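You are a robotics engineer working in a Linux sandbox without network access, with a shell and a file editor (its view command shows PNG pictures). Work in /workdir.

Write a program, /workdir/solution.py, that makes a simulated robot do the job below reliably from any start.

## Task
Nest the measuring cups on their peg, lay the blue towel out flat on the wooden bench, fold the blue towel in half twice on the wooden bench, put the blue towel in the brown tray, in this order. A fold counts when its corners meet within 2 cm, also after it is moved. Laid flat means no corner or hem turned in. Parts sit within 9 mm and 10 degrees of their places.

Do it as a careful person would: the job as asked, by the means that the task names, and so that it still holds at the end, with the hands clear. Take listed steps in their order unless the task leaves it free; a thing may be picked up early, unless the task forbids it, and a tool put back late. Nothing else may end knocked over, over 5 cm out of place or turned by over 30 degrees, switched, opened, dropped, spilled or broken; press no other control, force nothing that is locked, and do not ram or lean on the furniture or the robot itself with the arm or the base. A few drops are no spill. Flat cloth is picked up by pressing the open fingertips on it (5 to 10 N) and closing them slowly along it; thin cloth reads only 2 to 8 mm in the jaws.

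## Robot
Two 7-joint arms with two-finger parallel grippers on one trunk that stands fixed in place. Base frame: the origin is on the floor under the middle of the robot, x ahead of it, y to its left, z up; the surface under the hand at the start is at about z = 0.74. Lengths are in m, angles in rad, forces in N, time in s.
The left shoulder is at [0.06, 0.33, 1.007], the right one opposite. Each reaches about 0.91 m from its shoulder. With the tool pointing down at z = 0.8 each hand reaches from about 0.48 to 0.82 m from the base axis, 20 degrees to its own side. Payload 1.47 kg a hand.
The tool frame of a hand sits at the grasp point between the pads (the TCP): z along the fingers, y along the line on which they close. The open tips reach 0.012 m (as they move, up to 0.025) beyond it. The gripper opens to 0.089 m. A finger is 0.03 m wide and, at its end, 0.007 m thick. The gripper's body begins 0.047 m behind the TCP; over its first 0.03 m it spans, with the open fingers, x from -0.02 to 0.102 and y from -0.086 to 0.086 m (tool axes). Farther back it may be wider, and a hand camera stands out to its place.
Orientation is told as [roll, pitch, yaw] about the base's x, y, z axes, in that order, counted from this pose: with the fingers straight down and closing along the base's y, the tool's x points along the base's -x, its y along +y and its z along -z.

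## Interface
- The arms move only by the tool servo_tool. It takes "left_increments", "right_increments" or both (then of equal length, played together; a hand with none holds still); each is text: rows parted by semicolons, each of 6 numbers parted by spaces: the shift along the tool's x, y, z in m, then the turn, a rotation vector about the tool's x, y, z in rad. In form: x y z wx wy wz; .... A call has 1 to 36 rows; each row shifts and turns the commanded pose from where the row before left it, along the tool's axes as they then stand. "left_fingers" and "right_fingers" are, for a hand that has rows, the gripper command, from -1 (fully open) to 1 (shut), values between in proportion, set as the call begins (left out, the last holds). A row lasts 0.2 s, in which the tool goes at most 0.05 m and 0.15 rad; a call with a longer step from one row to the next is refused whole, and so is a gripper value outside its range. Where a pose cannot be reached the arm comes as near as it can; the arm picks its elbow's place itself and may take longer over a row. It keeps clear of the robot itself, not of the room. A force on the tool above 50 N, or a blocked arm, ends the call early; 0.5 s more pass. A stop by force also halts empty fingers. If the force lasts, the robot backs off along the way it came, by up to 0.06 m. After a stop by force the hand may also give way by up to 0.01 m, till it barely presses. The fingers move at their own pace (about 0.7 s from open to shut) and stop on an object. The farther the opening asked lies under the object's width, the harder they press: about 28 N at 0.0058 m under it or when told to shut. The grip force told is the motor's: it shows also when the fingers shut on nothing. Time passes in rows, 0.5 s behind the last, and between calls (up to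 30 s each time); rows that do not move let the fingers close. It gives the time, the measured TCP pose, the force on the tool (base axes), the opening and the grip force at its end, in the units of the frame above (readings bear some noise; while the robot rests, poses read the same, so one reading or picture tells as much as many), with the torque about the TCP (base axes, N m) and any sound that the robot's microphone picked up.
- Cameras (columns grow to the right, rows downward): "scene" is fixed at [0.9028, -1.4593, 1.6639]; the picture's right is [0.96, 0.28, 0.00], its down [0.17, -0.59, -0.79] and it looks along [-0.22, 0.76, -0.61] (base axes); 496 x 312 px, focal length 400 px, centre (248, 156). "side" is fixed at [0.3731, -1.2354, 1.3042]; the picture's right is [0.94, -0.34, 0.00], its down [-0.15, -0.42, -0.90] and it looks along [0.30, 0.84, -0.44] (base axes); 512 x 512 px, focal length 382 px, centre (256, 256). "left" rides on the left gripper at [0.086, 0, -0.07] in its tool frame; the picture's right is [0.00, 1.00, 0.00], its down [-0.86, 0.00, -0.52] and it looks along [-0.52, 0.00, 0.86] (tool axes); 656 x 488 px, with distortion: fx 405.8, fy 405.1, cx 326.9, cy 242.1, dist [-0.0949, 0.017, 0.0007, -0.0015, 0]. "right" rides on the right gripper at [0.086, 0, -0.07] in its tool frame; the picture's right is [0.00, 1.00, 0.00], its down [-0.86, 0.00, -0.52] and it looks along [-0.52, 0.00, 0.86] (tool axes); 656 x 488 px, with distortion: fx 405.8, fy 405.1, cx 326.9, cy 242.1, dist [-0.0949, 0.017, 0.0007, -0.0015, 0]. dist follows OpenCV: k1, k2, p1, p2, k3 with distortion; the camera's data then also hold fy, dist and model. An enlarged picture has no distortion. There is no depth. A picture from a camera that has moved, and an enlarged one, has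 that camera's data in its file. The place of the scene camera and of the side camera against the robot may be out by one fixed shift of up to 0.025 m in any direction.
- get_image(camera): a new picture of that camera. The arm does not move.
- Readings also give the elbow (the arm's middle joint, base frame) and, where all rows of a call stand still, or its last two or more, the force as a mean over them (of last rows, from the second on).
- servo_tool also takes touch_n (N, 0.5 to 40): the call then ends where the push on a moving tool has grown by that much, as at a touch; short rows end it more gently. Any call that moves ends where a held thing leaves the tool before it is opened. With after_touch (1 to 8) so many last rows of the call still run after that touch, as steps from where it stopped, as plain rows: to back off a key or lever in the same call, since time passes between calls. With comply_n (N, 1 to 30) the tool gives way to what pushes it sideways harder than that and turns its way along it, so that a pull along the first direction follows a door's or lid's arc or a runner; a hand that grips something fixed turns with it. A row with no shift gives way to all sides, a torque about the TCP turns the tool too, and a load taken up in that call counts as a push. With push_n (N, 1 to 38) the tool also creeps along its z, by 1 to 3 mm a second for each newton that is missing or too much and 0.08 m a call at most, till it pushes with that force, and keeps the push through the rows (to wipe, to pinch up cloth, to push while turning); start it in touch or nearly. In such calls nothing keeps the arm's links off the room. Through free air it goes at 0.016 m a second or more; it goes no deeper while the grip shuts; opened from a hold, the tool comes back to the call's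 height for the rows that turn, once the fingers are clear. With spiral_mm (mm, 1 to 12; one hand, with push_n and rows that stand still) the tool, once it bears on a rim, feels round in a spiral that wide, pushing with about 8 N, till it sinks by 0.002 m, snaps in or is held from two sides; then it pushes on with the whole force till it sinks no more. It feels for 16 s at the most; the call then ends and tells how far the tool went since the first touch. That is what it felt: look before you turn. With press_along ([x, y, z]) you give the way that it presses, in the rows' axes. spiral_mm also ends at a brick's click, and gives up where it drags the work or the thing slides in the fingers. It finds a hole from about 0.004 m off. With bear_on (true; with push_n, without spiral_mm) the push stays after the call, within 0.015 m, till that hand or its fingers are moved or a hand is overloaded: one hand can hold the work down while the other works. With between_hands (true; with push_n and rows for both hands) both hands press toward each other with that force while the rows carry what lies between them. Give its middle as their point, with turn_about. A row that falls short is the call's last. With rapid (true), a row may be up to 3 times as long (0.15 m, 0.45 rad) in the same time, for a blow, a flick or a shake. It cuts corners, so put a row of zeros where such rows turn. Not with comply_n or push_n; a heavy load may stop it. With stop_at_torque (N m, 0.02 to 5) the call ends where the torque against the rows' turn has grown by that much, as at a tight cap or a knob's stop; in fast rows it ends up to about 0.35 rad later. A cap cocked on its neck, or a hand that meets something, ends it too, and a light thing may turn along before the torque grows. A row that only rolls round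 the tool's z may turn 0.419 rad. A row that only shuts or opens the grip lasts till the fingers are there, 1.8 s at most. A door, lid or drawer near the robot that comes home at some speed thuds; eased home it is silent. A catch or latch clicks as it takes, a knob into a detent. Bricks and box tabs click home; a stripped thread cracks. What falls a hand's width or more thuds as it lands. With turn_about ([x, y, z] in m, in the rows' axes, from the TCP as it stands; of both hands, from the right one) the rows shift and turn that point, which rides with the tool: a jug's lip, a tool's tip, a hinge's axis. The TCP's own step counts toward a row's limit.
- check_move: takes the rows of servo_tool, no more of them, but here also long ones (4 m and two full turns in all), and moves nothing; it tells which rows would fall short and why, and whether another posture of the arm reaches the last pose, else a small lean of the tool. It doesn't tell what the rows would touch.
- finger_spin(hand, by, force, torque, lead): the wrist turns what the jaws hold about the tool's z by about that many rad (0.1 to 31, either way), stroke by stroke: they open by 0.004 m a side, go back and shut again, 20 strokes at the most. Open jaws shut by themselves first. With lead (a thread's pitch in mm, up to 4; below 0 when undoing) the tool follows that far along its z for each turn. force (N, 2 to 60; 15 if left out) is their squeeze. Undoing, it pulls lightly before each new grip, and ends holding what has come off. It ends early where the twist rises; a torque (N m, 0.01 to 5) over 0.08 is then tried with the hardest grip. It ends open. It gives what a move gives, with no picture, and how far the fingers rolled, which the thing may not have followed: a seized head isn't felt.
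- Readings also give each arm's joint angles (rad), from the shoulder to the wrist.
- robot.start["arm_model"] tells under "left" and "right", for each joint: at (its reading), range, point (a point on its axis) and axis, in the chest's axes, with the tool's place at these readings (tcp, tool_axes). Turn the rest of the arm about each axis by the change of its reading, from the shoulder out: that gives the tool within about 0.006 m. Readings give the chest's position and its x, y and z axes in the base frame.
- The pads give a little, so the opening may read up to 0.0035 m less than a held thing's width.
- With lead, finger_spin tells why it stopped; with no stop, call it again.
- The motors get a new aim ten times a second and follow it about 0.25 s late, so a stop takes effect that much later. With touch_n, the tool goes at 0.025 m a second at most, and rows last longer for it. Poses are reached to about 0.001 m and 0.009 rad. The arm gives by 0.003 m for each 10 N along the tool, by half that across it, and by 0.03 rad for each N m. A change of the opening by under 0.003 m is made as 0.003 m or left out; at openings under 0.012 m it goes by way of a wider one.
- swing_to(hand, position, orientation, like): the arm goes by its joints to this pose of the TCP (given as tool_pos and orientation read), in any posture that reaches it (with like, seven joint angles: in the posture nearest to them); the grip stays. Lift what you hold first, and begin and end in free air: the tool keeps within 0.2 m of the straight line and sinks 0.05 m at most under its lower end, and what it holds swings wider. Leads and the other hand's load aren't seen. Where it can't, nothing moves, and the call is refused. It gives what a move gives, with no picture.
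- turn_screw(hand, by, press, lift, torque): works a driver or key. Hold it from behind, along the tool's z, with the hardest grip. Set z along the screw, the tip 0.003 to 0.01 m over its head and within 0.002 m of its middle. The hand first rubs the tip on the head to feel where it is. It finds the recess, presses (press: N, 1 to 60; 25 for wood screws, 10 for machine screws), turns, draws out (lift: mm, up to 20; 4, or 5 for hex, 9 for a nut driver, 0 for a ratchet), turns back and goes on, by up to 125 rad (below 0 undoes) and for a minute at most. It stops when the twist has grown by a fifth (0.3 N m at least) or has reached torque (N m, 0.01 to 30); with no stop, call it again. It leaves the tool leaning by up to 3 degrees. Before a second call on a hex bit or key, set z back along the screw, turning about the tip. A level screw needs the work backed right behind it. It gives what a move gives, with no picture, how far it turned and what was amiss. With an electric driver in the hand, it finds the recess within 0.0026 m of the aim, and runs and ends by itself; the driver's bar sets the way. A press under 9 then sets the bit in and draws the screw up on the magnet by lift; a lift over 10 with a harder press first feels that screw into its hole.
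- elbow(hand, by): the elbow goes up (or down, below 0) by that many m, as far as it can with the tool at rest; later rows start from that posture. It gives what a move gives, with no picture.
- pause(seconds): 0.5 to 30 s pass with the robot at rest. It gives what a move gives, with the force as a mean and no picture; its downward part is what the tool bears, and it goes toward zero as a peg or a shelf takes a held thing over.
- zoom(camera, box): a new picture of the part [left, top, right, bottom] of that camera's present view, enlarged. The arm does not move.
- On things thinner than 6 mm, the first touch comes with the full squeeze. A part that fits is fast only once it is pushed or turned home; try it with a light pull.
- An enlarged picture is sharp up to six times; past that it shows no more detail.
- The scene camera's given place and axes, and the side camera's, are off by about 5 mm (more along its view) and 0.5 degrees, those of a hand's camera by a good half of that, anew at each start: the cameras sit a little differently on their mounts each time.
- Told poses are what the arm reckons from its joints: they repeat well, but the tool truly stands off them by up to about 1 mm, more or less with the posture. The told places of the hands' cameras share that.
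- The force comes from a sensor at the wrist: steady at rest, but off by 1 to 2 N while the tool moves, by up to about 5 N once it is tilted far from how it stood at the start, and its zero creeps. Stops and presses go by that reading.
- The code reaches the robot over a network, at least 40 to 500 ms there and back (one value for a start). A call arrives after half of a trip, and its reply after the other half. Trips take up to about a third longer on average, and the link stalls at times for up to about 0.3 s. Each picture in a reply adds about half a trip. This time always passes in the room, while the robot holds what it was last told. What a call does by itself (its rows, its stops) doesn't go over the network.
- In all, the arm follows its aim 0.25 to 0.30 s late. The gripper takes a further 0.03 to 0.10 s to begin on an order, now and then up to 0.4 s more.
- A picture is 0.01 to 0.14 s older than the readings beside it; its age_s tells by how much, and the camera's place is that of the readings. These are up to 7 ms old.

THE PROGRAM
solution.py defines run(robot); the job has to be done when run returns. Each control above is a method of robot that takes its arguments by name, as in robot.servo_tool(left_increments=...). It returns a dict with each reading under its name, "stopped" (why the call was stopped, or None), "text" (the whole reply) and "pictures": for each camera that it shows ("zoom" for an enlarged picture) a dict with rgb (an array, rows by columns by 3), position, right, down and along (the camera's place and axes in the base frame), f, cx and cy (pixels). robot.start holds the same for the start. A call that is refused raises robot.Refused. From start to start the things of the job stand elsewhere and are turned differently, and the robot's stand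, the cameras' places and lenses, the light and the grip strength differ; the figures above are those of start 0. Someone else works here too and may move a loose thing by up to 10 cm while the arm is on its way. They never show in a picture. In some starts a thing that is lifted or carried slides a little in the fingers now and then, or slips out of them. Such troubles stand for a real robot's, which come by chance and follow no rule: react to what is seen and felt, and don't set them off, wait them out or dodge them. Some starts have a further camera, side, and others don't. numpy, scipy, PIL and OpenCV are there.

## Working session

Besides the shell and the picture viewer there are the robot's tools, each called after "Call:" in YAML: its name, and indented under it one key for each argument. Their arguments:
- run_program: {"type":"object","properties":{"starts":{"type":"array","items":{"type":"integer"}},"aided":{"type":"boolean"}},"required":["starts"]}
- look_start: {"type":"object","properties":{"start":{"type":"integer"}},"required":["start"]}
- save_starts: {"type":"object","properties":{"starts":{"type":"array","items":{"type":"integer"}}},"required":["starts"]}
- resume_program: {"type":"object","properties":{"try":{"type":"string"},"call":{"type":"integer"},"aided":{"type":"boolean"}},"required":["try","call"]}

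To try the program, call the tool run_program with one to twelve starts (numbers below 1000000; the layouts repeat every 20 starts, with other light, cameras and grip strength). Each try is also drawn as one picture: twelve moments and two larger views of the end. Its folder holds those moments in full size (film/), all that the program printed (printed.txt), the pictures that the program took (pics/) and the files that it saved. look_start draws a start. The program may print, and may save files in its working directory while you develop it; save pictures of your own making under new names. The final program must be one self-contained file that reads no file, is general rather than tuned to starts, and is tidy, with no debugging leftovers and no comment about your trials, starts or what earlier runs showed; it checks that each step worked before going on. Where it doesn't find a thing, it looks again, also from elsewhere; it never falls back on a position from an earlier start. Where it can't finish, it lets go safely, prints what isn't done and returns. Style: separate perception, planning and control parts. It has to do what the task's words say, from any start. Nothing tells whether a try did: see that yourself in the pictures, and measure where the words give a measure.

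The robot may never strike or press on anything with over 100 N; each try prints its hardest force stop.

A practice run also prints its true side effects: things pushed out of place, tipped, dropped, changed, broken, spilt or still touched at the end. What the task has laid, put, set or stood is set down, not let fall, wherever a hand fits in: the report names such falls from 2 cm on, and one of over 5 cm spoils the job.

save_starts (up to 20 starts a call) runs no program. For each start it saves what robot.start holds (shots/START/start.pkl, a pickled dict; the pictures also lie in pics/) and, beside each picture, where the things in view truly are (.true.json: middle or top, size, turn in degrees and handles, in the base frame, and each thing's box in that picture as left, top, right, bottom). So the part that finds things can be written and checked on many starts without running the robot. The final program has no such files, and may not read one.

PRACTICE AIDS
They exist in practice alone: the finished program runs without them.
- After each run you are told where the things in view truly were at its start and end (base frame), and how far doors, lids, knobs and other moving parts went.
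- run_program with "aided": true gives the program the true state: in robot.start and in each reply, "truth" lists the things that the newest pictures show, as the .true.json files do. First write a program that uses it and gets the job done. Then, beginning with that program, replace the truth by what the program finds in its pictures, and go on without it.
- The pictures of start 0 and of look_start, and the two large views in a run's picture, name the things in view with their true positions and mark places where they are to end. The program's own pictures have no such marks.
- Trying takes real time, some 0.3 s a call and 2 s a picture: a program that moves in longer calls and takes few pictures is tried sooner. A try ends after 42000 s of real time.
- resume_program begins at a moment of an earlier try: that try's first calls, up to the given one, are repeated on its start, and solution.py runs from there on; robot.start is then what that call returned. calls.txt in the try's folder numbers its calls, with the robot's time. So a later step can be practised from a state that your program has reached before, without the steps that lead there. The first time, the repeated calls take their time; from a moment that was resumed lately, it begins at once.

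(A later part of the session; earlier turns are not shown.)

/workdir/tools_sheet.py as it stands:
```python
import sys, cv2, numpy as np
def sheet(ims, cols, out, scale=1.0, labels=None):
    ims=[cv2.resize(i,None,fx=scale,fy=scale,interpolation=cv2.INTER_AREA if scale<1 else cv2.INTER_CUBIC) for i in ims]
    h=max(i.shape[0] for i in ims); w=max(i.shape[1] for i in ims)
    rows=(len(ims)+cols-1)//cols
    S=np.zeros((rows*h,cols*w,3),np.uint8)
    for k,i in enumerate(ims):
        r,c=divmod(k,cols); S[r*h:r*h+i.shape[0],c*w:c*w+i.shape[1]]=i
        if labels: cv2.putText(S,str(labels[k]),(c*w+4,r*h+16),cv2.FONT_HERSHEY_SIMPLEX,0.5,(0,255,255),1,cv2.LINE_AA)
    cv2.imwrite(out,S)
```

```bash
cd /workdir; cat src/30_cups.py src/35_bench.py
```

```text
# ----------------------------------------------------------------------------
# Perception: cups. A cup's own frame lies in the middle of its mouth, x along the handle, z up.
# ----------------------------------------------------------------------------
CUP_RADIUS = {"teal": 0.0519, "yellow": 0.0449, "pink": 0.0381, "orange": 0.0314, "white": 0.0257}
CUP_HEIGHT = 0.040
HANDLE_END, HANDLE_HALF, HANDLE_TOP, HANDLE_UNDER = 0.1035, 0.0099, -0.0004, -0.004
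HOLE_X, HOLE_RADIUS = 0.092, 0.006
PEG_RADIUS, PEG_HEIGHT = 0.004, 0.024
BOARD_THICK = 0.012
# How far a fit may stray from its first guess: along x, y, z (m) and about them (rad).
FREE = np.array([0.03, 0.03, 0.03, 0.3, 0.3, 0.3])
UPRIGHT = np.array([0.03, 0.03, 0.03, 0.002, 0.002, 0.3])


@lru_cache(maxsize=None)
def cup_parts(name):
    """The convex parts of a cup, each as its corner points: body, handle and, on the biggest, the peg."""
    wall = [(0.0005, 0.0), (0.0, -0.0005), (0.001, -0.036), (0.0022, -0.0388), (0.005, -CUP_HEIGHT)]
    parts = [np.concatenate([circle(CUP_RADIUS[name] - inset, z) for inset, z in wall]),
             box((CUP_RADIUS[name] - 0.002, HANDLE_END), (-HANDLE_HALF, HANDLE_HALF), (HANDLE_TOP, HANDLE_UNDER))]
    if name == "teal":
        peg = [(PEG_RADIUS, 0.0), (PEG_RADIUS, PEG_HEIGHT - 0.0043), (0.0012, PEG_HEIGHT)]
        parts.append(np.concatenate([circle(radius, z, HOLE_X, 12) for radius, z in peg]))
    return parts


def hull_of(camera, pose, part):
    """The corners of a convex part that make its outline in a camera, in order, and where the camera sees them."""
    flat = camera.flatten(pose.apply(part)) * camera.focal[0]
    order = cv2.convexHull(flat.astype(np.float32), returnPoints=False)[:, 0]
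    return part[np.r_[order, order[0]]], flat[np.r_[order, order[0]]]


def depth_within(flat, ring):
    """How many pixels deep each point lies in a convex ring."""
    sides = np.diff(ring, axis=0)
    outward = np.c_[sides[:, 1], -sides[:, 0]] / np.maximum(np.linalg.norm(sides, axis=1, keepdims=True), 1e-9)
    return ((ring[:-1] * outward).sum(1) - flat @ outward.T).min(1)


def outline(camera, pose, parts, holes=(), spacing=4.0):
    """Points and tangents, in the thing's frame, along its outline as a camera sees it.

    The holes are the two mouths of one bore; what shows through both is not part of the thing.
    """
    hulls = [hull_of(camera, pose, part) for part in list(parts) + list(holes)]
    all_points, all_tangents = [], []
    for index, (corners, ring) in enumerate(hulls):
        way = np.r_[0, np.cumsum(np.linalg.norm(np.diff(ring, axis=0), axis=1))]
        stops = np.linspace(0, way[-1], int(np.clip(way[-1] / spacing, 12, 160)), endpoint=False)
        side = np.searchsorted(way, stops, side="right") - 1
        tangents = corners[side + 1] - corners[side]
        points = corners[side] + tangents * ((stops - way[side]) / (way[side + 1] - way[side]))[:, None]
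        flat = camera.flatten(pose.apply(points)) * camera.focal[0]
        is_hole = index >= len(parts)
        keep = np.ones(len(points), bool)
        for other, (_, other_ring) in enumerate(hulls):
            if other >= len(parts) and is_hole and other != index:
                keep &= depth_within(flat, other_ring) > 0
            elif other < len(parts) and other != index and not (is_hole and other == 1):
                keep &= depth_within(flat, other_ring) < -2
        tangents /= np.linalg.norm(tangents, axis=1, keepdims=True)
        all_points.append(points[keep])
        all_tangents.append(-tangents[keep] if is_hole else tangents[keep])
    return np.concatenate(all_points), np.concatenate(all_tangents)


def colour_edges(view, name, pixels, normals, reach):
    """Along each normal: the offset at which a colour ends, and from 0 to 1 how clearly it does."""
    values, offsets = profiles(view.likeness(name), pixels, normals, reach + 3, 1.0)
    sums = np.cumsum(values, axis=1)
    fall = (2 * sums[:, 3:-3] - sums[:, :-6] - sums[:, 6:]) / 3
    offsets = offsets[3:-3] + 0.5
    offset, clarity = peaks(fall * (1 - 0.3 * (offsets / reach) ** 2), offsets)
    return offset, np.clip(clarity, 0, 1)


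def sharp_edges(view, pixels, normals, reach):
    """Along each normal: the offset at which the picture changes fastest, and from 0 to 1 how clear that is."""
    values, offsets = profiles(view.rgb, pixels, normals, reach + 0.5, 0.5)
    change = np.linalg.norm(np.gradient(values, axis=1), axis=2)
    offset, steepest = peaks(change, offsets)
    return offset, np.clip(steepest / 4, 0, 1) * (np.abs(offset) < reach)


class Cup:
    """A cup found in pictures: its pose, and the share of its outline that the pictures bear out."""

    def __init__(self, name, pose, share=0.0):
        self.name, self.pose, self.share = name, pose, share

    @property
    def tilt(self):
        return float(np.arccos(np.clip(self.pose.axes[2, 2], -1, 1)))

    def parts(self):
        return [self.pose.apply(part) for part in cup_parts(self.name)]


def sight_cup(view, name, pose, reach, sharp):
    holes = [circle(HOLE_RADIUS, z, HOLE_X, 24) for z in (HANDLE_TOP, HANDLE_UNDER)] if sharp and name != "teal" else []
    points, tangents = outline(view, pose, cup_parts(name), holes)
    pixels = view.project(pose.apply(points))
    shown = view.shows(pixels)
    points, tangents, pixels = points[shown], tangents[shown], pixels[shown]
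    if not len(points):
        return Sighting(view, points, pixels, pixels, np.zeros(0))
    normals = normals_of(view, pose.apply(points), tangents @ pose.axes.T)
    offset, weights = colour_edges(view, name, pixels, normals, max(reach, 3))
    if sharp:
        offset, clarity = sharp_edges(view, pixels, normals, reach)
        weights = clarity * np.clip(0.2 + 2 * weights, 0, 1)
    return Sighting(view, points, pixels + offset[:, None] * normals, normals, weights)


def borne_out(name, pose, views, sharp=False):
    """The share of a cup's outline at this pose that the views show where it should be."""
    sightings = [sight_cup(view, name, pose, 2 if sharp else 5, sharp) for view in views]
    agree = np.concatenate([(sighting.weights > 0.3) & (np.abs(sighting.misses(pose)) < (0.8 if sharp else 2.5))
                            for sighting in sightings])
    return agree.sum() / max(len(agree), 40)


def fit_cup(name, pose, views, reaches=(12, 8, 5, 3), slack=FREE, sharp=True):
    """Fits a cup's pose to its outline in the views, first by its colour and then by the sharp edges."""
    anchor = pose
    for reach, by_sharp in [(reach, False) for reach in reaches] + [(2, True), (1.5, True)] * sharp:
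        sightings = [sight_cup(view, name, pose, reach, by_sharp) for view in views]
        pose = adjust(pose, sightings, 0.4 if by_sharp else reach / 3, anchor, slack)
    return Cup(name, pose, borne_out(name, pose, views))


def levelled(pose):
    return Pose(pose.place, turn([0, 0, heading(pose.axes[:, 0])]))


def refine_mount(mount, views, cups):
    """Corrects a camera's mount until the cups agree in all its views."""
    poses = [cup.pose for cup in cups]
    holds = [(levelled(cup.pose), UPRIGHT) if cup.tilt < 0.16 else (cup.pose, FREE) for cup in cups]
    for reach, sharp in ((8, False), (4, False), (2, True), (1.5, True), (1.5, True)):
        poses = mount.refine([(pose, *hold, [sight_cup(view, cup.name, pose, reach, sharp) for view in views])
                              for cup, pose, hold in zip(cups, poses, holds)], 0.5 if sharp else reach / 3)
        for view in views:
            view.pose = view.told * mount.pose


def cup_spots(view, name):
    """Where on the bench a patch of a cup's colour is about as wide as its body."""
    mask = cv2.morphologyEx(((view.likeness(name) > 0.5) & (view.free > 0)).astype(np.uint8), cv2.MORPH_CLOSE,
                            np.ones((5, 5), np.uint8))
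    depth = cv2.distanceTransform(cv2.copyMakeBorder(mask, 1, 1, 1, 1, cv2.BORDER_CONSTANT), cv2.DIST_L2, 5)[1:-1, 1:-1]
    count, labels, stats, _ = cv2.connectedComponentsWithStats((depth > 4).astype(np.uint8))
    spots = []
    for label in 1 + np.argsort(-stats[1:, cv2.CC_STAT_AREA])[:12]:
        patch = depth * (labels == label)
        spot = view.on_plane(np.argwhere(patch > 0.85 * patch.max()).mean(0)[::-1], BENCH_Z + 0.03)
        width = patch.max() * ((spot - view.pose.place) @ view.pose.axes[:, 2]) / view.focal[0]
        if 0.45 < width / CUP_RADIUS[name] < 1.4 and 0.15 < spot[0] < 1.0 and abs(spot[1]) < 0.8:
            spots.append(spot)
    return spots


def cup_guesses(name, spot, views):
    """The likeliest poses of a cup about a spot, for each way in which it can rest, the best first."""
    lying = np.arcsin((CUP_RADIUS[name] - HANDLE_HALF) / HANDLE_END)
    rests = [np.eye(3), turn([0, 0.3, 0]), turn([np.pi, 0, 0]),
             turn([0, lying, 0]) @ turn([np.pi / 2, 0, 0]), turn([0, lying, 0]) @ turn([-np.pi / 2, 0, 0])]
    handle = np.linspace((CUP_RADIUS[name] + 0.012, 0, 0), (HANDLE_END - 0.003, 0, 0), 12)
    guesses = []
    for index, rest in enumerate(rests):
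        poses = [Pose(spot, turn([0, 0, yaw]) @ rest) * Pose([0, 0, CUP_HEIGHT / 2]) for yaw in np.arange(0, 6.28, 0.07)]
        lines = np.array([pose.apply(handle) for pose in poses])
        beside = np.array([np.cross(pose.axes[:, 0], UP) for pose in poses])[:, None] * 0.022
        scores = np.zeros(len(poses))
        for view in views:
            for shift, weight in ((0, 1.0), (beside, -0.5), (-beside, -0.5)):
                pixels = view.project(lines + shift)
                scores += weight * (sample(view.likeness(name), pixels) * view.shows(pixels)).mean(1)
        scores = np.convolve(np.r_[scores[-1], scores, scores[0]], [0.3, 0.4, 0.3], "valid")
        guesses.append((scores.max() * (1.0 if index < 2 else 0.8), poses[int(scores.argmax())]))
    return sorted(guesses, key=lambda guess: -guess[0])


def find_cup(name, views):
    """The cup of this colour as the views show it, or None."""
    spots = []
    for spot in (spot for view in views for spot in cup_spots(view, name)):
        near = [group for group in spots if np.linalg.norm(group[0] - spot) < 0.03]
        near[0].append(spot) if near else spots.append([spot])
    guesses = [guess for group in spots for guess in cup_guesses(name, np.mean(group, 0), views)]
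    best, best_worth = None, 0.55
    for _, pose in sorted(guesses, key=lambda guess: -guess[0])[:8]:
        cup = fit_cup(name, pose, views, sharp=False)
        lowest = min(part[:, 2].min() for part in cup.parts())
        worth = cup.share - 0.1 * (cup.tilt > 2.0)
        if -0.016 < lowest - BENCH_Z < 0.05 and worth > best_worth:
            best, best_worth = cup, worth
        if best_worth > 0.9:
            break
    return best


# ----------------------------------------------------------------------------
# Perception: the bench from above
# ----------------------------------------------------------------------------
BOARD_SIZE, TRAY_SIZE, TRAY_HEIGHT, TRAY_FLOOR = (0.36, 0.23), (0.29, 0.225), 0.035, 0.006


class Grid:
    """A level map of the bench: rows run along x and columns along y."""

    def __init__(self, step, low=(0.1, -0.8), high=(1.1, 0.75)):
        self.step, self.low = step, np.array(low)
        self.xy = np.dstack(np.meshgrid(*(np.arange(a, b, step) for a, b in zip(low, high)), indexing="ij"))

    def cells(self, xy):
        """Plane points as (column, row)."""
        return ((np.asarray(xy)[..., :2] - self.low) / self.step)[..., ::-1]

    def points(self, cells):
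        return np.asarray(cells, float)[..., ::-1] * self.step + self.low

    def likeness(self, views, z, *colours):
        """For each group of colours, the mean likeness of the cells at this height; then how many views show them."""
        points = np.dstack([self.xy, np.full(self.xy.shape[:2], z)])
        sums, count = np.zeros((len(colours),) + points.shape[:2], np.float32), np.zeros(points.shape[:2], np.float32)
        for view in views:
            pixels = view.project(points)
            shown = view.shows(pixels) & ((points - view.pose.place) @ view.pose.axes[:, 2] > 0.05)
            sums += [sample(view.likeness(*names), pixels) * shown for names in colours]
            count += shown
        return (*(sums / np.maximum(count, 1)), count)


class Rectangle:
    """A rectangle in the plane: its middle, the heading of its first side, and the lengths of both."""

    def __init__(self, middle, angle, size):
        self.middle, self.angle, self.size = np.array(middle[:2], float), float(angle), np.array(size, float)
        self.axes = np.array([direction(angle), normal(direction(angle))])

    def local(self, points):
        return (np.asarray(points)[..., :2] - self.middle) @ self.axes.T

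    def at(self, local):
        return self.middle + np.asarray(local) @ self.axes

    def corners(self):
        return self.at(np.array([[1, 1], [-1, 1], [-1, -1], [1, -1]]) * self.size / 2)

    def gap(self, points):
        """How far each point lies outside; below zero inside."""
        beyond = np.abs(self.local(points)) - self.size / 2
        return np.linalg.norm(np.maximum(beyond, 0), axis=-1) + np.minimum(beyond.max(-1), 0)


def best_rectangle(grid, worth, size, angles):
    """The rectangle of this size that holds the most worth, and its mean worth."""
    best, side = (None, -np.inf), int(np.hypot(*worth.shape))
    for angle in angles:
        frame = Rectangle(grid.xy.mean((0, 1)), angle, size)
        to_cells = np.c_[frame.axes.T[::-1], grid.cells(frame.at(np.full(2, -side / 2 * grid.step)))]
        turned = cv2.warpAffine(worth, to_cells, (side, side), flags=cv2.INTER_LINEAR | cv2.WARP_INVERSE_MAP)
        _, mean, _, cell = cv2.minMaxLoc(cv2.blur(turned, tuple(int(length / grid.step / 2) * 2 + 1 for length in size)))
        if mean > best[1]:
            best = Rectangle(frame.at((np.array(cell) - side / 2) * grid.step), angle, size), mean
    return best


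def find_rectangle(views, colour, z, size):
    """A flat thing of known colour and size on the bench, or None."""
    grid = Grid(0.005)
    own, wood, count = grid.likeness(views, z, (colour,), ("wood",))
    rows = np.flatnonzero((wood > 0.6).sum(1) > 40)
    on_bench = (grid.xy[..., 0] >= grid.xy[rows[0], 0, 0]) if len(rows) else True
    worth = (np.where(on_bench, own - 0.3 - 0.7 * wood, -1) * (count > 0)).astype(np.float32)
    coarse, _ = best_rectangle(grid, worth, size, np.arange(-np.pi / 2, np.pi / 2, 0.1))
    found, mean = best_rectangle(grid, worth, size, coarse.angle + np.arange(-0.08, 0.09, 0.02))
    return found if mean > 0.08 else None
```

```bash
cd /workdir; cat src/40_plan.py src/42_plan_cups.py src/50_control.py; cat dbg.py
```

```text
# ----------------------------------------------------------------------------
# Planning: reach
# ----------------------------------------------------------------------------
class Kinematics:
    """Forward and inverse kinematics of one arm, from the model that the robot tells."""

    def __init__(self, start, hand):
        model = start["arm_model"][hand]
        chest = np.array(start["chest position"])
        self.side = SIDE[hand]
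        self.zero = np.array(model["at"])
        self.limits = np.array(model["range"])
        self.points = np.array(model["point"]) + chest
        self.axes = np.array([unit(a) for a in model["axis"]])
        self.tool = Pose(np.array(model["tcp"]) + chest, np.array(model["tool_axes"]).T)
        self.shoulder = self.points[0]

    def forward(self, joints):
        """The tool's pose, and each joint's place and axis."""
        rot, shift, points, axes = np.eye(3), np.zeros(3), [], []
        for point, axis, angle in zip(self.points, self.axes, joints - self.zero):
            points.append(rot @ point + shift)
            axes.append(rot @ axis)
            step = turn(axis * angle)
            shift = shift + rot @ (point - step @ point)
            rot = rot @ step
        return Pose(shift, rot) * self.tool, np.array(points), np.array(axes)

    def balls(self, joints):
        """The middles of a chain of balls that stands for the arm, from the shoulder to the flange."""
        tool, points, _ = self.forward(joints)
        chain = [points[0], points[2], points[3], points[4], points[6] - 0.09 * tool.axes[:, 2], points[6]]
        return np.concatenate([np.linspace(a, b, int(np.linalg.norm(b - a) / 0.05) + 2)[1:]
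                               for a, b in zip(chain[:-1], chain[1:])])

    def solve(self, pose, seed):
        joints = np.array(seed, float)
        for _ in range(30):
            tool, points, joint_axes = self.forward(joints)
            error = pose.offset_from(tool) * [1, 1, 1, 0.3, 0.3, 0.3]
            if np.linalg.norm(error) < 5e-4:
                return joints
            jacobian = np.r_[np.cross(joint_axes, tool.place - points).T, 0.3 * joint_axes.T]
            step = jacobian.T @ np.linalg.solve(jacobian @ jacobian.T + 1e-4 * np.eye(6), error)
            joints = joints + step * min(1.0, 0.4 / np.abs(step).max())
            joints[:6] = np.clip(joints[:6], self.limits[:6, 0] + 0.05, self.limits[:6, 1] - 0.05)
        return None

    def azimuth(self, place):
        return heading(place[:2] - self.shoulder[:2])

    def posture(self, pose):
        """Joint angles with the elbow up and the last joint unwound, or None out of reach."""
        seed = np.array([-self.side * self.azimuth(pose.apply([0, 0, -0.25])), 0.2, 0.0, 1.8, 0.0, 1.2, 0.0])
        seed[6] = -self.side * heading(self.forward(seed)[0].axes.T @ pose.axes[:, 0])
        joints = self.solve(pose, seed)
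        if joints is not None:
            joints[6] = wrap(joints[6])
        return joints

    def strain(self, pose):
        """How awkward a pose is: under 1 is well in reach, infinite is out of it."""
        joints = self.posture(pose)
        if joints is None:
            return np.inf
        return max(abs(joints[6]) / 2.75, (1.5 - joints[3]) / 0.85, (joints[3] - 1.5) / 1.4)

    def route(self, joints, start, goal):
        """Poses along the straight way to a goal, turning the way that keeps the wrist off its stop."""
        def along(share):
            return Pose(start.place + share * (goal.place - start.place),
                        turn(share * swing) @ start.axes @ turn([0, 0, share * roll]))

        cross = np.cross(start.axes[:, 2], goal.axes[:, 2])
        swing = unit(cross) * np.arctan2(np.linalg.norm(cross), start.axes[:, 2] @ goal.axes[:, 2])
        roll = heading((turn(swing) @ start.axes).T @ goal.axes[:, 0])
        for share in (0.25, 0.5, 0.75, 1.0):
            step = self.solve(along(share), joints)
            joints = joints if step is None else step
        natural = self.posture(goal)
        if natural is not None:
            roll -= self.side * 2 * np.pi * round((natural[6] - joints[6]) / (2 * np.pi))
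        return [along(share) for share in (1 / 3, 2 / 3, 1.0)]


def viewpoint(axes, target, distance):
    """The pose with these axes from which the hand's camera sees a target clear above the fingers."""
    return Pose(target - distance * axes @ CAMERA.axes @ unit([0, -0.17, 1]) - axes @ CAMERA.place, axes)


def plan_view(model, target, distance, around=0.0, lean=0.0):
    """A viewpoint with the camera turned so far around from the far side, leaning outward as reach demands."""
    azimuth = model.azimuth(target)
    for tried in np.arange(lean, 1.25, 0.1):
        pose = viewpoint(tool_axes(azimuth + np.pi + around, tried * direction(azimuth)), target, distance)
        if model.strain(pose) < 0.95:
            return pose
    return viewpoint(tool_axes(azimuth + np.pi, 0.4 * direction(azimuth)), target, distance)


def rest_pose(hand):
    return Pose([0.36, 0.40 * SIDE[hand], 1.08], tool_axes(np.pi))


# ----------------------------------------------------------------------------
# Planning: cups
# ----------------------------------------------------------------------------
NEST_STEP = 0.004
CUP_OPENING, CUP_SQUEEZE = 0.042, 0.013


def box_gap(points, low, high):
    beyond = np.maximum(np.subtract(low, points), np.subtract(points, high))
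    return np.linalg.norm(np.maximum(beyond, 0), axis=-1) + np.minimum(beyond.max(-1), 0)


def cup_gap(cup, points, handle=True):
    """How far each point lies from a cup, its body taken as solid."""
    local = cup.pose.inverse().apply(points)
    radial = np.c_[np.hypot(local[:, 0], local[:, 1]), local[:, 2]]
    gaps = box_gap(radial, (-1, -CUP_HEIGHT), (CUP_RADIUS[cup.name], 0))
    for part in cup_parts(cup.name)[1:] if handle else []:
        gaps = np.minimum(gaps, box_gap(local, part.min(0), part.max(0)))
    return gaps


def room_at(points, cups, board):
    """The least gap between these points and the bench, the board and the cups."""
    gaps = [points[:, 2] - BENCH_Z] + [cup_gap(cup, points) for cup in cups]
    if board is not None:
        gaps.append(np.maximum(board.gap(points), points[:, 2] - BENCH_Z - BOARD_THICK))
    return min(gap.min() for gap in gaps)


@lru_cache(maxsize=None)
def hand_points(opening):
    """Points all over the hand, closer together on the fingers."""
    shares = np.linspace(0, 1, 6)[:, None, None, None]
    return np.unique(np.concatenate([(shares * part[:, None] + (1 - shares) * part[None]).reshape(-1, 3)
                                     for part in hand_parts(opening)]).round(4), axis=0)


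def handle_grasps(name):
    """Poses of the tool in a cup's frame for holding its handle by the edges, each with its drawback."""
    for along in np.linspace(CUP_RADIUS[name] + 0.021, 0.082, 4):
        for yaw in (0.0, np.pi):
            for pitch in (0.0, 0.2, -0.2, 0.4, -0.4):
                for depth in (0.009, 0.0065):
                    axes = tool_axes(yaw, (pitch, 0.0))
                    tips = np.array([along, 0.0, 0.008 * abs(pitch) - depth])
                    yield (Pose(tips - tip_reach(0.02) * axes[:, 2], axes),
                           1.5 * abs(pitch) + 200 * (0.009 - depth) + 4 * abs(along - 0.068))


def plan_cup_grasp(model, cup, others, board, goal):
    """The best hold on a cup's handle from which the cup can also be brought to the goal, or None."""
    rated = []
    for grasp, drawback in handle_grasps(cup.name):
        points = (cup.pose * grasp).apply(hand_points(CUP_OPENING))
        room = min(room_at(points, others, board), cup_gap(cup, points, handle=False).min() + 0.002)
        if room > 0.0005:
            rated.append((drawback + 150 * max(0.006 - room, 0), grasp))
    best, least = None, np.inf
    for drawback, grasp in sorted(rated, key=lambda entry: entry[0]):
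        if drawback >= least:
            break
        strain = max(model.strain(cup.pose * grasp), model.strain(goal * grasp))
        cost = drawback + 0.2 * strain + 8 * max(strain - 0.97, 0)
        if cost < least:
            best, least = grasp, cost
    return best


# ----------------------------------------------------------------------------
# Control: arms and cameras
# ----------------------------------------------------------------------------
class Arms:
    """Moves the hands along paths given in the base frame."""

    ROW_SHIFT, ROW_TURN, ROWS = 0.048, 0.145, 36

    def __init__(self, robot):
        self.robot = robot
        self.state = robot.start
        self.model = {hand: Kinematics(robot.start, hand) for hand in HANDS}

    def pose(self, hand):
        axes = Rotation.from_euler("xyz", self.state[hand + "_orientation"]).as_matrix() @ FINGERS_DOWN
        return Pose(self.state[hand + "_tool_pos"], axes)

    def place(self, hand):
        return np.array(self.state[hand + "_tool_pos"])

    def joints(self, hand):
        return np.array(self.state[hand + "_joint angles"])

    def force(self, hand):
        return np.array(self.state[hand + "_contact_force"])

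    def opening(self, hand):
        return self.state[hand + "_opening"]

    def is_at(self, hand, pose):
        return self.pose(hand).distance_to(pose) < 0.008 and self.pose(hand).angle_to(pose) < 0.04

    def _servo(self, rows, openings, options):
        arguments = dict(options)
        for hand, hand_rows in rows.items():
            arguments[hand + "_increments"] = "; ".join(" ".join(f"{v:.6f}" for v in row) for row in hand_rows)
            if hand in openings:
                arguments[hand + "_fingers"] = float(np.clip(1 - 2 * openings[hand] / FULL_OPENING, -1, 1))
        self.state = self.robot.servo_tool(**arguments)
        return not self.state["stopped"]

    def follow(self, paths, speed=0.24, openings=None, **options):
        """Runs the hands together through their lists of poses; False if the robot stopped early."""
        poses = {hand: self.pose(hand) for hand in paths}
        rows = {hand: [] for hand in paths}
        row_shift, row_turn = min(0.2 * speed, self.ROW_SHIFT), min(0.03 + speed, self.ROW_TURN)
        for goals in zip(*paths.values()):
            legs = {hand: (goal.place - poses[hand].place, turn_vector(poses[hand].axes.T @ goal.axes))
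                    for hand, goal in zip(paths, goals)}
            count = max(max(np.linalg.norm(shift) / row_shift, np.linalg.norm(twist) / row_turn)
                        for shift, twist in legs.values())
            count = max(1, int(np.ceil(count - 1e-6)))
            for (hand, (shift, twist)), goal in zip(legs.items(), goals):
                for k in range(count):
                    axes = poses[hand].axes @ turn(twist * k / count)
                    rows[hand].append(np.r_[axes.T @ shift, twist] / count)
                poses[hand] = goal
        total = len(next(iter(rows.values())))
        return all(self._servo({hand: r[first:first + self.ROWS] for hand, r in rows.items()}, openings or {}, options)
                   for first in range(0, total, self.ROWS))

    def move(self, hand, pose, opening=None, **options):
        """A straight move of one hand."""
        return self.follow({hand: [pose]}, openings=None if opening is None else {hand: opening}, **options)

    def shift(self, shifts, **options):
        """Shifts each hand by its vector, keeping its axes."""
        return self.follow({hand: [self.pose(hand).moved(by)] for hand, by in shifts.items()}, **options)

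    def grip(self, openings, rows=1, **options):
        """Sets the fingers while the hands stand still."""
        return self._servo({hand: [np.zeros(6)] * rows for hand in openings}, openings, options)

    def pause(self, seconds):
        self.state = self.robot.pause(seconds=seconds)

    def travel(self, goals, openings=None, speed=0.24):
        """Takes the hands through free air to their poses; True if all arrive."""
        paths = {hand: self.model[hand].route(self.joints(hand), self.pose(hand), goal) for hand, goal in goals.items()}
        self.follow(paths, speed=speed, openings=openings)
        return all(self.is_at(hand, goal) for hand, goal in goals.items())

    def swing(self, hand, pose):
        """Goes by the joints into the natural posture for a pose; False where the robot refuses."""
        joints = self.model[hand].posture(pose)
        like = {} if joints is None else {"like": [float(q) for q in np.clip(joints, -3.0, 3.0)]}
        angles = Rotation.from_matrix(pose.axes @ FINGERS_DOWN).as_euler("xyz")
        try:
            self.state = self.robot.swing_to(hand=hand, position=[float(v) for v in pose.place],
                                             orientation=[float(v) for v in angles], **like)
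        except self.robot.Refused:
            return False
        return self.is_at(hand, pose)

    def reach(self, hand, pose, opening=None, speed=0.24):
        """Takes one hand through free air to a pose, by its joints if the straight way fails."""
        return self.travel({hand: pose}, None if opening is None else {hand: opening}, speed) or self.swing(hand, pose)


class Eyes:
    """Takes pictures with the hands' cameras and keeps what is known about each camera."""

    def __init__(self, arms):
        self.arms, self.mounts, self.wood = arms, {}, {}

    def shoot(self, hand):
        """A raw picture, with the hand's pose and the parts of the robot that may show in it."""
        picture = self.arms.robot.get_image(camera=hand)["pictures"][hand]
        tool, other = self.arms.pose(hand), OTHER[hand]
        hiding = [tool.apply(part) for part in finger_parts(self.arms.opening(hand))]
        hiding += [self.arms.pose(other).apply(part) for part in hand_parts(self.arms.opening(other))]
        balls = self.arms.model[other].balls(self.arms.joints(other))
        hiding += [ball + ARM_RADIUS * BALL for ball in balls]
        ahead = [part for part in hiding if ((part - picture["position"]) @ picture["along"]).min() > 0.01]
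        return picture, tool, ahead

    def calibrate(self, hand, shots):
        """Finds a camera's mount and colour cast from shots with open fingers; gives their views."""
        self.mounts[hand] = Mount([shot[0] for shot in shots], [shot[1] for shot in shots])
        self.wood[hand] = np.median([View(picture, hiding=hiding).wood for picture, _, hiding in shots], 0)
        return [self.view(hand, shot) for shot in shots]

    def view(self, hand, shot):
        return View(shot[0], self.mounts[hand].pose, self.wood[hand], shot[2])

    def look(self, hand):
        return self.view(hand, self.shoot(hand))cat: dbg.py: No such file or directory
```

```bash
cd /workdir; ls dev; cat dev/dbg.py; cat dev/exp5.py; cat dev/exp_common.py; cat show.py; cat dev/cupdata.py dev/truth.py; cat dev/test_cups.py; cat shots/1/pics/000_scene.true.json | head -c 3500
```

```text
base.py
colours.py
colours2.py
cupdata.py
dbg.py
exp1.py
exp2.py
exp3.py
exp4.py
exp5.py
exp_common.py
fit_dims.py
fit_fingers.py
kin.py
offline.py
old_control.py
test_cups.py
test_grasp.py
test_mount.py
test_mount2.py
test_rect.py
truth.py

# ---- development only ----
import time, os, pickle, builtins
np.set_printoptions(precision=3, suppress=True, linewidth=250)
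_log = open('log.txt', 'a')
def log(*a): builtins.print(*a, file=_log, flush=True)
def start_no():
    import re
    m = re.search(r'start(\d+)', os.getcwd()); return int(m.group(1)) if m else 0
class Spy:
    def __init__(s, robot):
        s._r = robot; s.start = robot.start; s.Refused = robot.Refused; s.n = 0; s.truth = robot.start.get('truth'); s.t = 0
    def __getattr__(s, name):
        f = getattr(s._r, name)
        def call(**kw):
            t = time.time(); s.n += 1
            try: r = f(**kw)
            except s.Refused as e:
                log('#%d %s REFUSED %s' % (s.n, name, str(e)[:200])); raise
            if r.get('truth'): s.truth = r['truth']
            if 'time' in r:
                s.t = r['time']
                hs = [h for h in HANDS if h + '_increments' in kw or kw.get('hand') == h] or HANDS
                opts = {k: v for k, v in kw.items() if 'incr' not in k and k not in ('position', 'orientation', 'like', 'hand')}
                rows = [kw[k].count(';') + 1 for k in kw if 'incr' in k]
                log('#%d t=%.1f w=%.0f %s%s %s' % (s.n, r['time'], time.time() - t, name[:5], rows[:1], ' '.join('%s=%s' % (k[:8], round(v, 2) if isinstance(v, float) else v) for k, v in opts.items())),
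                    ' | '.join('%s %s %s F%s op%.4f/%.0f q%s' % (h[0], np.array(r[h + '_tool_pos']), np.round(r[h + '_orientation'], 2), np.array(r[h + '_contact_force']), r[h + '_opening'], r[h + '_gripper_force'], np.round(r[h + '_joint angles'], 1)) for h in hs),
                    (r['stopped'] or '')[:110], r.get('sound', ''))
            else: log('#%d %s %s' % (s.n, name, kw.get('camera', '')))
            return r
        return call
    def thing(s, key):
        for t in s.truth or []:
            if key in t['name']: return t
    def towel(s, cam='scene'):
        s.get_image(camera=cam); t = s.thing('towel')
        if t: log('   TOWEL open', t.get('lies_open'), 'top', t.get('top_z'), t.get('own_corners'), {k: v for k, v in t.items() if k not in ('name', 'centre', 'corners', 'top_z', 'own_corners', 'lies_open', 'box')})
        return t
CAMERA_PLACE=np.array([0.0865,0,-0.0704]); CAMERA_AXES=turn([0,-0.5436,0])@np.array([[0,-1,0],[1,0,0],[0,0,1.0]])
def viewpoint(target,distance,axes):
    return target-distance*(axes@CAMERA_AXES@unit([0,-0.17,1]))-axes@CAMERA_PLACE
def plan_view(a,hand,target,distance,rel,lean0=0.0):
    az=heading(target[:2]-[0.06,0.33*SIDE[hand]])
    for lean in np.arange(lean0,1.2,0.1):
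        R=tool_axes(az+np.pi+rel,lean*direction(az)); p=viewpoint(target,distance,R)
        if a.model[hand].strain(p,R)<0.95: break
    log('lean',lean)
    return p,R
def run(robot):
    r=Spy(robot); a=Arms(r); s=start_no()
    T={}
    for c in ('scene','left'):
        r.get_image(camera=c)
        for t in r.truth: T[t['name'].split()[0]]=t
    pickle.dump(T,open('T.pkl','wb'))
    N=('teal','yellow','pink','orange','white')
    b=np.mean([T[n]['centre'] for n in N],0)
    a.travel({'right':park('right')})
    for rel,l0 in ((-1.6,0),(0,0.37),(1.6,0)):
        a.travel({'left':plan_view(a,'left',b,0.5,rel,l0)}); r.get_image(camera='left')
    for n in N:
        c=np.array(T[n]['centre']); hd=np.radians(T[n]['yaw']-90); az=heading(c[:2]-[0.06,0.33])
        rel=min([wrap(hd-az),wrap(hd-az+np.pi)],key=abs)
        a.travel({'left':plan_view(a,'left',at_height(c,0.79),0.24,rel)}); r.get_image(camera='left')
    a.travel({'left':park('left'),'right':plan_view(a,'right',np.array(T['teal']['centre']),0.3,0,0.8)}); r.get_image(camera='right')
CAM_TILT=0.545
def look_pose(hand, xy, height=0.5):
    """camera straight down over xy"""
    az=heading(np.array(xy)-[0.06,0.33*SIDE[hand]])
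    R=tool_axes(az+np.pi, CAM_TILT*direction(az))
    return at_height(xy,BENCH_Z+height)-R@np.array([0.086,0,-0.07]), R
def park(hand):
    return np.array([0.36,0.40*SIDE[hand],1.08]), tool_axes(np.pi)
def best_yaw(a,hand,p,yaw,lean=(0,0)):
    return min([yaw,yaw+np.pi],key=lambda y:a.model[hand].strain(p,tool_axes(y,lean)))
def pinch(a,specs,opening=0.05,push=6,rows=6):
    """specs hand->(xy,closing heading)"""
    G={}
    for h,(xy,cl) in specs.items():
        G[h]=(at_height(xy,0.86),tool_axes(best_yaw(a,h,at_height(xy,0.78),cl-np.pi/2)))
    a.travel(G,openings={h:opening for h in G})
    a.follow({h:[(at_height(G[h][0],0.773),G[h][1])] for h in G})
    for h in G: a.move(h,at_height(G[h][0],0.755),G[h][1],touch_n=3)
    a.grip({h:0 for h in G},rows=rows,push_n=push)
def gap_y(r):
    b=r.thing('board'); t=r.thing('tray'); return (b['centre'][1]+t['top'][1])/2
def corners(r,cam='scene'):
    for c in (cam,'side','left','right'):
        t=r.towel(c)
        if t: return np.array(t['own_corners']), np.array(t['centre'])
def yaw_of(a,h): return heading(-a.axes(h)[:2,0])
def lean_for(h,p):
    v=np.array(p[:2])-[0.06,0.33*SIDE[h]]; u=unit(v); d=np.linalg.norm(v)
    for t in np.arange(0,1.3,0.05):
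        w=np.array([d-0.15*np.sin(t)-0.0,p[2]+0.15*np.cos(t)-1.007])
        w=w+0.097*np.array([-np.sin(t),np.cos(t)])-0.076*np.array([np.cos(t),np.sin(t)])
        if np.linalg.norm(w)<0.59: break
    return t*u
def pose(h,p,yaw): return (np.array(p,float),tool_axes(yaw,lean_for(h,p)))
def stretch(a,limit=0.53):
    d=a.place('left')-a.place('right'); s=np.linalg.norm(d); u=d/s
    a.shift({'left':u*(limit-s)/2,'right':-u*(limit-s)/2},speed=0.025,touch_n=2.0)
    a.pause(0.5)
    d=a.place('left')-a.place('right'); s=np.linalg.norm(d); log('SPAN',s,a.force('left'),a.force('right'))
    return s
def release(a,hands):
    a.grip({h:0.05 for h in hands})
    a.shift({h:0.15*UP for h in hands})
def top_look(r,a,yc):
    a.travel({'right':park('right'),'left':look_pose('left',(0.5,yc))},openings={'left':0.089,'right':0.089})
    return corners(r,'left')
def inset(k,ctr,by=0.015):
    d=unit((ctr-k)[:2]); return (k[:2]+by*d,heading(d))
import sys,glob
from tools_sheet import *
# usage: show.py run cam idx cols scale [starts...]
run,cams,idx,cols,scale=sys.argv[1:6]
ims=[];lab=[]
for d in sorted(glob.glob(f'runs/{run}_*'),key=lambda d:int(''.join(c for c in d.split('start')[-1].split('_')[0] if c.isdigit()) or 0)):
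    if sys.argv[6:] and d.split('start')[-1] not in sys.argv[6:]: continue
    for cam in cams.split(','):
        F=sorted(glob.glob(f'{d}/pics/*_{cam}.png')) if not cam.startswith('.') else sorted(glob.glob(f'{d}/{cam[1:]}'))
        sel=eval(f'F[{idx}]') if F else []
        for f in ([sel] if isinstance(sel,str) else sel): ims.append(cv2.imread(f)); lab.append(d.split('start')[-1]+' '+f.split('/')[-1][:-4])
sheet(ims,int(cols),'tmp/a.png',float(scale),lab)
for f in ('src/00_head.py','src/20_vision.py','src/30_cups.py','dev/offline.py'): exec(open('/workdir/'+f).read())
import time
N=('teal','yellow','pink','orange','white')
STARTS=[1,3,4,6,9,10,11,14,15,16,18,19]
def true_pose(t,n):
    hd=np.radians(t['yaw']-90); R=turn([0,0,hd]); c=np.array(t['centre'])-R[:,0]*(0.1035-CUP_RADIUS[n])/2; c[2]=t['foot_top_z'][0]+0.04
    return Pose(c,R)
def mkview(p,mount,wood=None,opening=FULL_OPENING):
    tool=told_pose(p)*CAMERA.inverse(); return View(p,mount,wood,[tool.apply(x) for x in finger_parts(opening)])
def run_views(s,run='009'):
    F=sorted(glob.glob(f'/workdir/runs/{run}_start{s}/pics/*_left.png')); P=[load_pic(f) for f in F]
    st=pickle.load(open(f'/workdir/shots/{s}/start.pkl','rb')); tool=Pose(st['left_tool_pos'],Rotation.from_euler('xyz',st['left_orientation']).as_matrix()@FINGERS_DOWN)
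    d=told_pose(P[0]).inverse()*tool; Q=[P[0]]+P[2:5]
    mount=Mount(Q,[told_pose(p)*d for p in Q]); V=[mkview(p,mount.pose) for p in P[2:5]]; wood=np.median([v.wood for v in V],0)
    return [mkview(p,mount.pose,wood) for p in P[2:]],pickle.load(open(f'/workdir/runs/{run}_start{s}/T.pkl','rb')),mount
def draw(view,cups,sc=1):
    im=np.ascontiguousarray(view.rgb[...,::-1].astype(np.uint8)); im[view.free==0]//=2; im[view.free==0,2]+=60
    im=cv2.resize(im,None,fx=sc,fy=sc,interpolation=cv2.INTER_CUBIC)
    for c in cups:
        if c is None: continue
        g=sight_cup(view,c.name,c.pose,1.5,True); pts,px,w=g.points,g.pixels,g.weights
        for q,x,ww in zip(view.project(c.pose.apply(pts)),px,w): cv2.circle(im,tuple(((q+0.5)*sc).astype(int)),1,(0,255,0) if ww>0.3 and np.linalg.norm(q-x)<1 else (0,0,255),-1)
    return im
import json,glob,numpy as np
def truth(s):
    T={}
    for f in glob.glob(f'/workdir/shots/{s}/pics/*.true.json'):
        for x in json.load(open(f))['things']: T[x['name']]=x
    return T
exec(open('/workdir/dev/cupdata.py').read())
ims=[];E=[]
for s in STARTS:
    V,T,m=run_views(s); f=lambda m:(np.r_[m.place,turn_vector(m.axes)]*1000).round(1); m0=f(m.pose)
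    t0=time.time(); C=[find_cup(n,V[:3]) for n in N]; refine_mount(m,V[:3],[c for c in C if c]); C=[find_cup(n,V[:3]) for n in N]; print("%.1fs"%(time.time()-t0),end=" "); print(s,m0,f(m.pose),[c and round(float(c.share),2) for c in C])
    for v in V: v.pose=v.told*m.pose
    for k,(n,c) in enumerate(zip(N,C)):
        tp=true_pose(T[n],n)
        if c is None: print('   ',n,'NONE'); continue
        c1=fit_cup(n,c.pose,V[:3],(5,3)); c2=fit_cup(n,c1.pose,V[:3]+[V[3+k]],(5,3)); c3=fit_cup(n,c1.pose,[V[3+k]],(5,3)); C[k]=c2
        if not T[n]['tilt']:
            e=[np.r_[(x.pose.place-tp.place)*1000,np.degrees(x.tilt),np.degrees(wrap(heading(x.pose.axes[:,0])-heading(tp.axes[:,0]))),x.share] for x in (c1,c2,c3)]; E.append(e)
            if abs(e[1][:5]).max()>1.8 or abs(e[2][:5]).max()>3: print('     ',n,np.round(e,1).tolist())
    ims.append(draw(V[0],C))
print(np.mean(E,0)); print(np.std(E,0))
sheet(ims[:6],3,'/workdir/tmp/a.png',1.0)
{"time_s": 0.0, "things": [{"name": "teal measuring cup", "centre": [0.376, 0.245, 0.784], "size": [0.104, 0.155, 0.064], "yaw": -93.0, "tilt": 0, "foot_top_z": [0.752, 0.816], "box": [250, 76, 274, 95]}, {"name": "yellow measuring cup", "centre": [0.342, 0.414, 0.774], "size": [0.09, 0.148, 0.04], "yaw": -36.0, "tilt": 13, "foot_top_z": [0.735, 0.813], "box": [259, 65, 280, 76]}, {"name": "pink measuring cup", "centre": [0.528, 0.246, 0.772], "size": [0.076, 0.141, 0.04], "yaw": -163.0, "tilt": 0, "foot_top_z": [0.752, 0.792], "box": [276, 84, 290, 103]}, {"name": "orange measuring cup", "centre": [0.742, 0.291, 0.76], "size": [0.063, 0.135, 0.04], "yaw": 142.0, "tilt": 0, "foot_top_z": [0.74, 0.78], "box": [309, 96, 331, 110]}, {"name": "white measuring cup", "centre": [0.556, 0.413, 0.772], "size": [0.052, 0.129, 0.04], "yaw": -145.0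, "tilt": 0, "foot_top_z": [0.752, 0.792], "box": [295, 72, 305, 89]}, {"name": "blue towel", "centre": [0.448, -0.02, 0.759], "corners": [[0.332, -0.106, 0.742], [0.494, -0.147, 0.745], [0.537, 0.069, 0.752], [0.395, 0.096, 0.751]], "top_z": 0.805, "own_corners": [[0.518, -0.128, 0.741], [0.47, 0.037, 0.741], [0.515, 0.026, 0.761], [0.332, -0.106, 0.742]], "lies_open": 0.29, "box": [225, 102, 271, 136]}, {"name": "wooden bench", "top": [0.665, -0.06, 0.74], "size": [1.18, 0.78], "yaw": -90.0}, {"name": "linen tray", "top": [0.459, -0.418, 0.746], "size": [0.213, 0.278], "yaw": -103.0}, {"name": "cup board", "centre": [0.476, 0.299, 0.746], "size": [0.23, 0.36, 0.012], "yaw": -93.0, "tilt": 0, "foot_top_z": [0.74, 0.752], "box": [245, 72, 313, 111]}]}
```

View /workdir/start0/pics/000_scene.png

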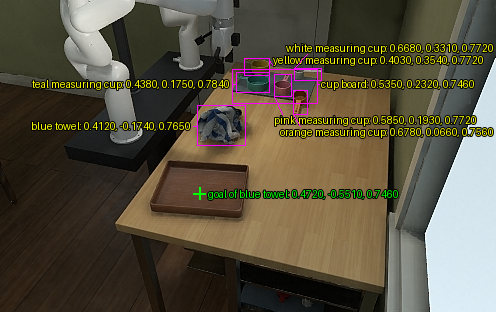

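```bash
cd /workdir; rm -f tmp/a.png; python3 show.py 009 left 3 4 0.6; ls runs/009_start1 runs/009_start1/pics; cat runs/009_start1/log.txt | cut -c1-260 | head -30
```

```text
runs/009_start1:
T.pkl
calls.txt
film
film.png
log.txt
pics
printed.txt
solution.py

runs/009_start1/pics:
000_left.json
000_left.png
000_right.json
000_right.png
000_scene.json
000_scene.png
000_side.json
000_side.png
001_scene.json
001_scene.png
002_left.json
002_left.png
006_left.json
006_left.png
009_left.json
009_left.png
011_left.json
011_left.png
014_left.json
014_left.png
016_left.json
016_left.png
019_left.json
019_left.png
022_left.json
022_left.png
024_left.json
024_left.png
027_right.json
027_right.png
#1 get_image scene
#2 get_image left
#3 t=6.2 w=4 servo[24]  r [ 0.361 -0.4    1.081] [-0.   -0.   -3.14] F[ 0.2  0.1 -0.1] op0.0889/0 q[-0.1 -0.6 -0.1  2.2 -0.1  1.5 -0.2]  
lean 0.0
#4 t=9.3 w=3 servo[12]  l [0.504 0.224 1.168] [ 0.   -0.    1.52] F[0.2 0.3 0. ] op0.0889/0 q[ 1.3 -0.  -1.1  1.5 -0.   1.7 -1.4]  
#5 get_image left
lean 0.37
#6 t=12.8 w=2 servo[12]  l [0.456 0.324 1.175] [0.   0.37 3.13] F[0.2 0.4 0.4] op0.0889/0 q[ 0.8 -0.7 -0.5  2.  -0.4  1.3  0.4]  
#7 get_image left
lean 0.0
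#8 t=16.3 w=2 servo[12]  l [0.508 0.419 1.168] [ 0.   -0.   -1.56] F[-0.1  0.2 -0.1] op0.0889/0 q[ 0.5 -0.  -0.7  1.5 -0.   1.7  1.4]  
#9 get_image left
lean 0.0
#10 t=19.8 w=2 servo[12]  l [0.377 0.246 0.941] [-0.01  0.    3.09] F[0.2 0.4 0.2] op0.0889/0 q[ 0.9 -0.6 -0.6  2.5 -0.3  1.1  0.5]  
#11 get_image left
lean 0.0
#12 t=22.7 w=2 servo[9]  l [0.342 0.415 0.942] [ 0.   -0.01 -2.2 ] F[0.3 0.2 0. ] op0.0889/0 q[ 0.4 -0.7 -0.6  2.6 -0.4  1.2  1. ]  
#13 get_image left
lean 0.0
#14 t=28.3 w=3 servo[18]  l [0.528 0.245 0.942] [ 0.   -0.01  1.87] F[-0.1 -0.1  0. ] op0.0889/0 q[ 1.4  0.1 -1.2  2.1  0.1  1.  -1.2]  
#15 get_image left
lean 0.0
#16 t=33.8 w=4 servo[18]  l [0.743 0.292 0.945] [ 0.    0.   -2.23] F[0.2 0.4 0.5] op0.0889/0 q[ 0.4  1.1 -1.   0.8  0.9  1.6  0.7]  
#17 get_image left
lean 0.0
#18 t=38.0 w=3 servo[15]  l [0.556 0.411 0.942] [0.   0.   2.18] F[ 0.3  0.2 -0.1] op0.0889/0 q[ 0.9  0.3 -1.2  1.9  0.3  1.1 -1.4]  
#19 get_image left
lean 0.8
#20 t=42.6 w=3 servo[12]  l [0.36  0.399 1.08 ] [0.   0.   3.14] F[0.4 0.2 0. ] op0.0889/0 q[ 1.8  0.8 -2.5  2.2  0.5  1.6 -0.8] | r [0.316 0.128 0.946] [ 0.    0.8  -2.08] F[-0.3 -0.3 -0.1] op0.0889/0 q[ 1.6 -0.1 -0.5  2.6  0.5 -0.2 -0.4]  
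#21 get_image right
```

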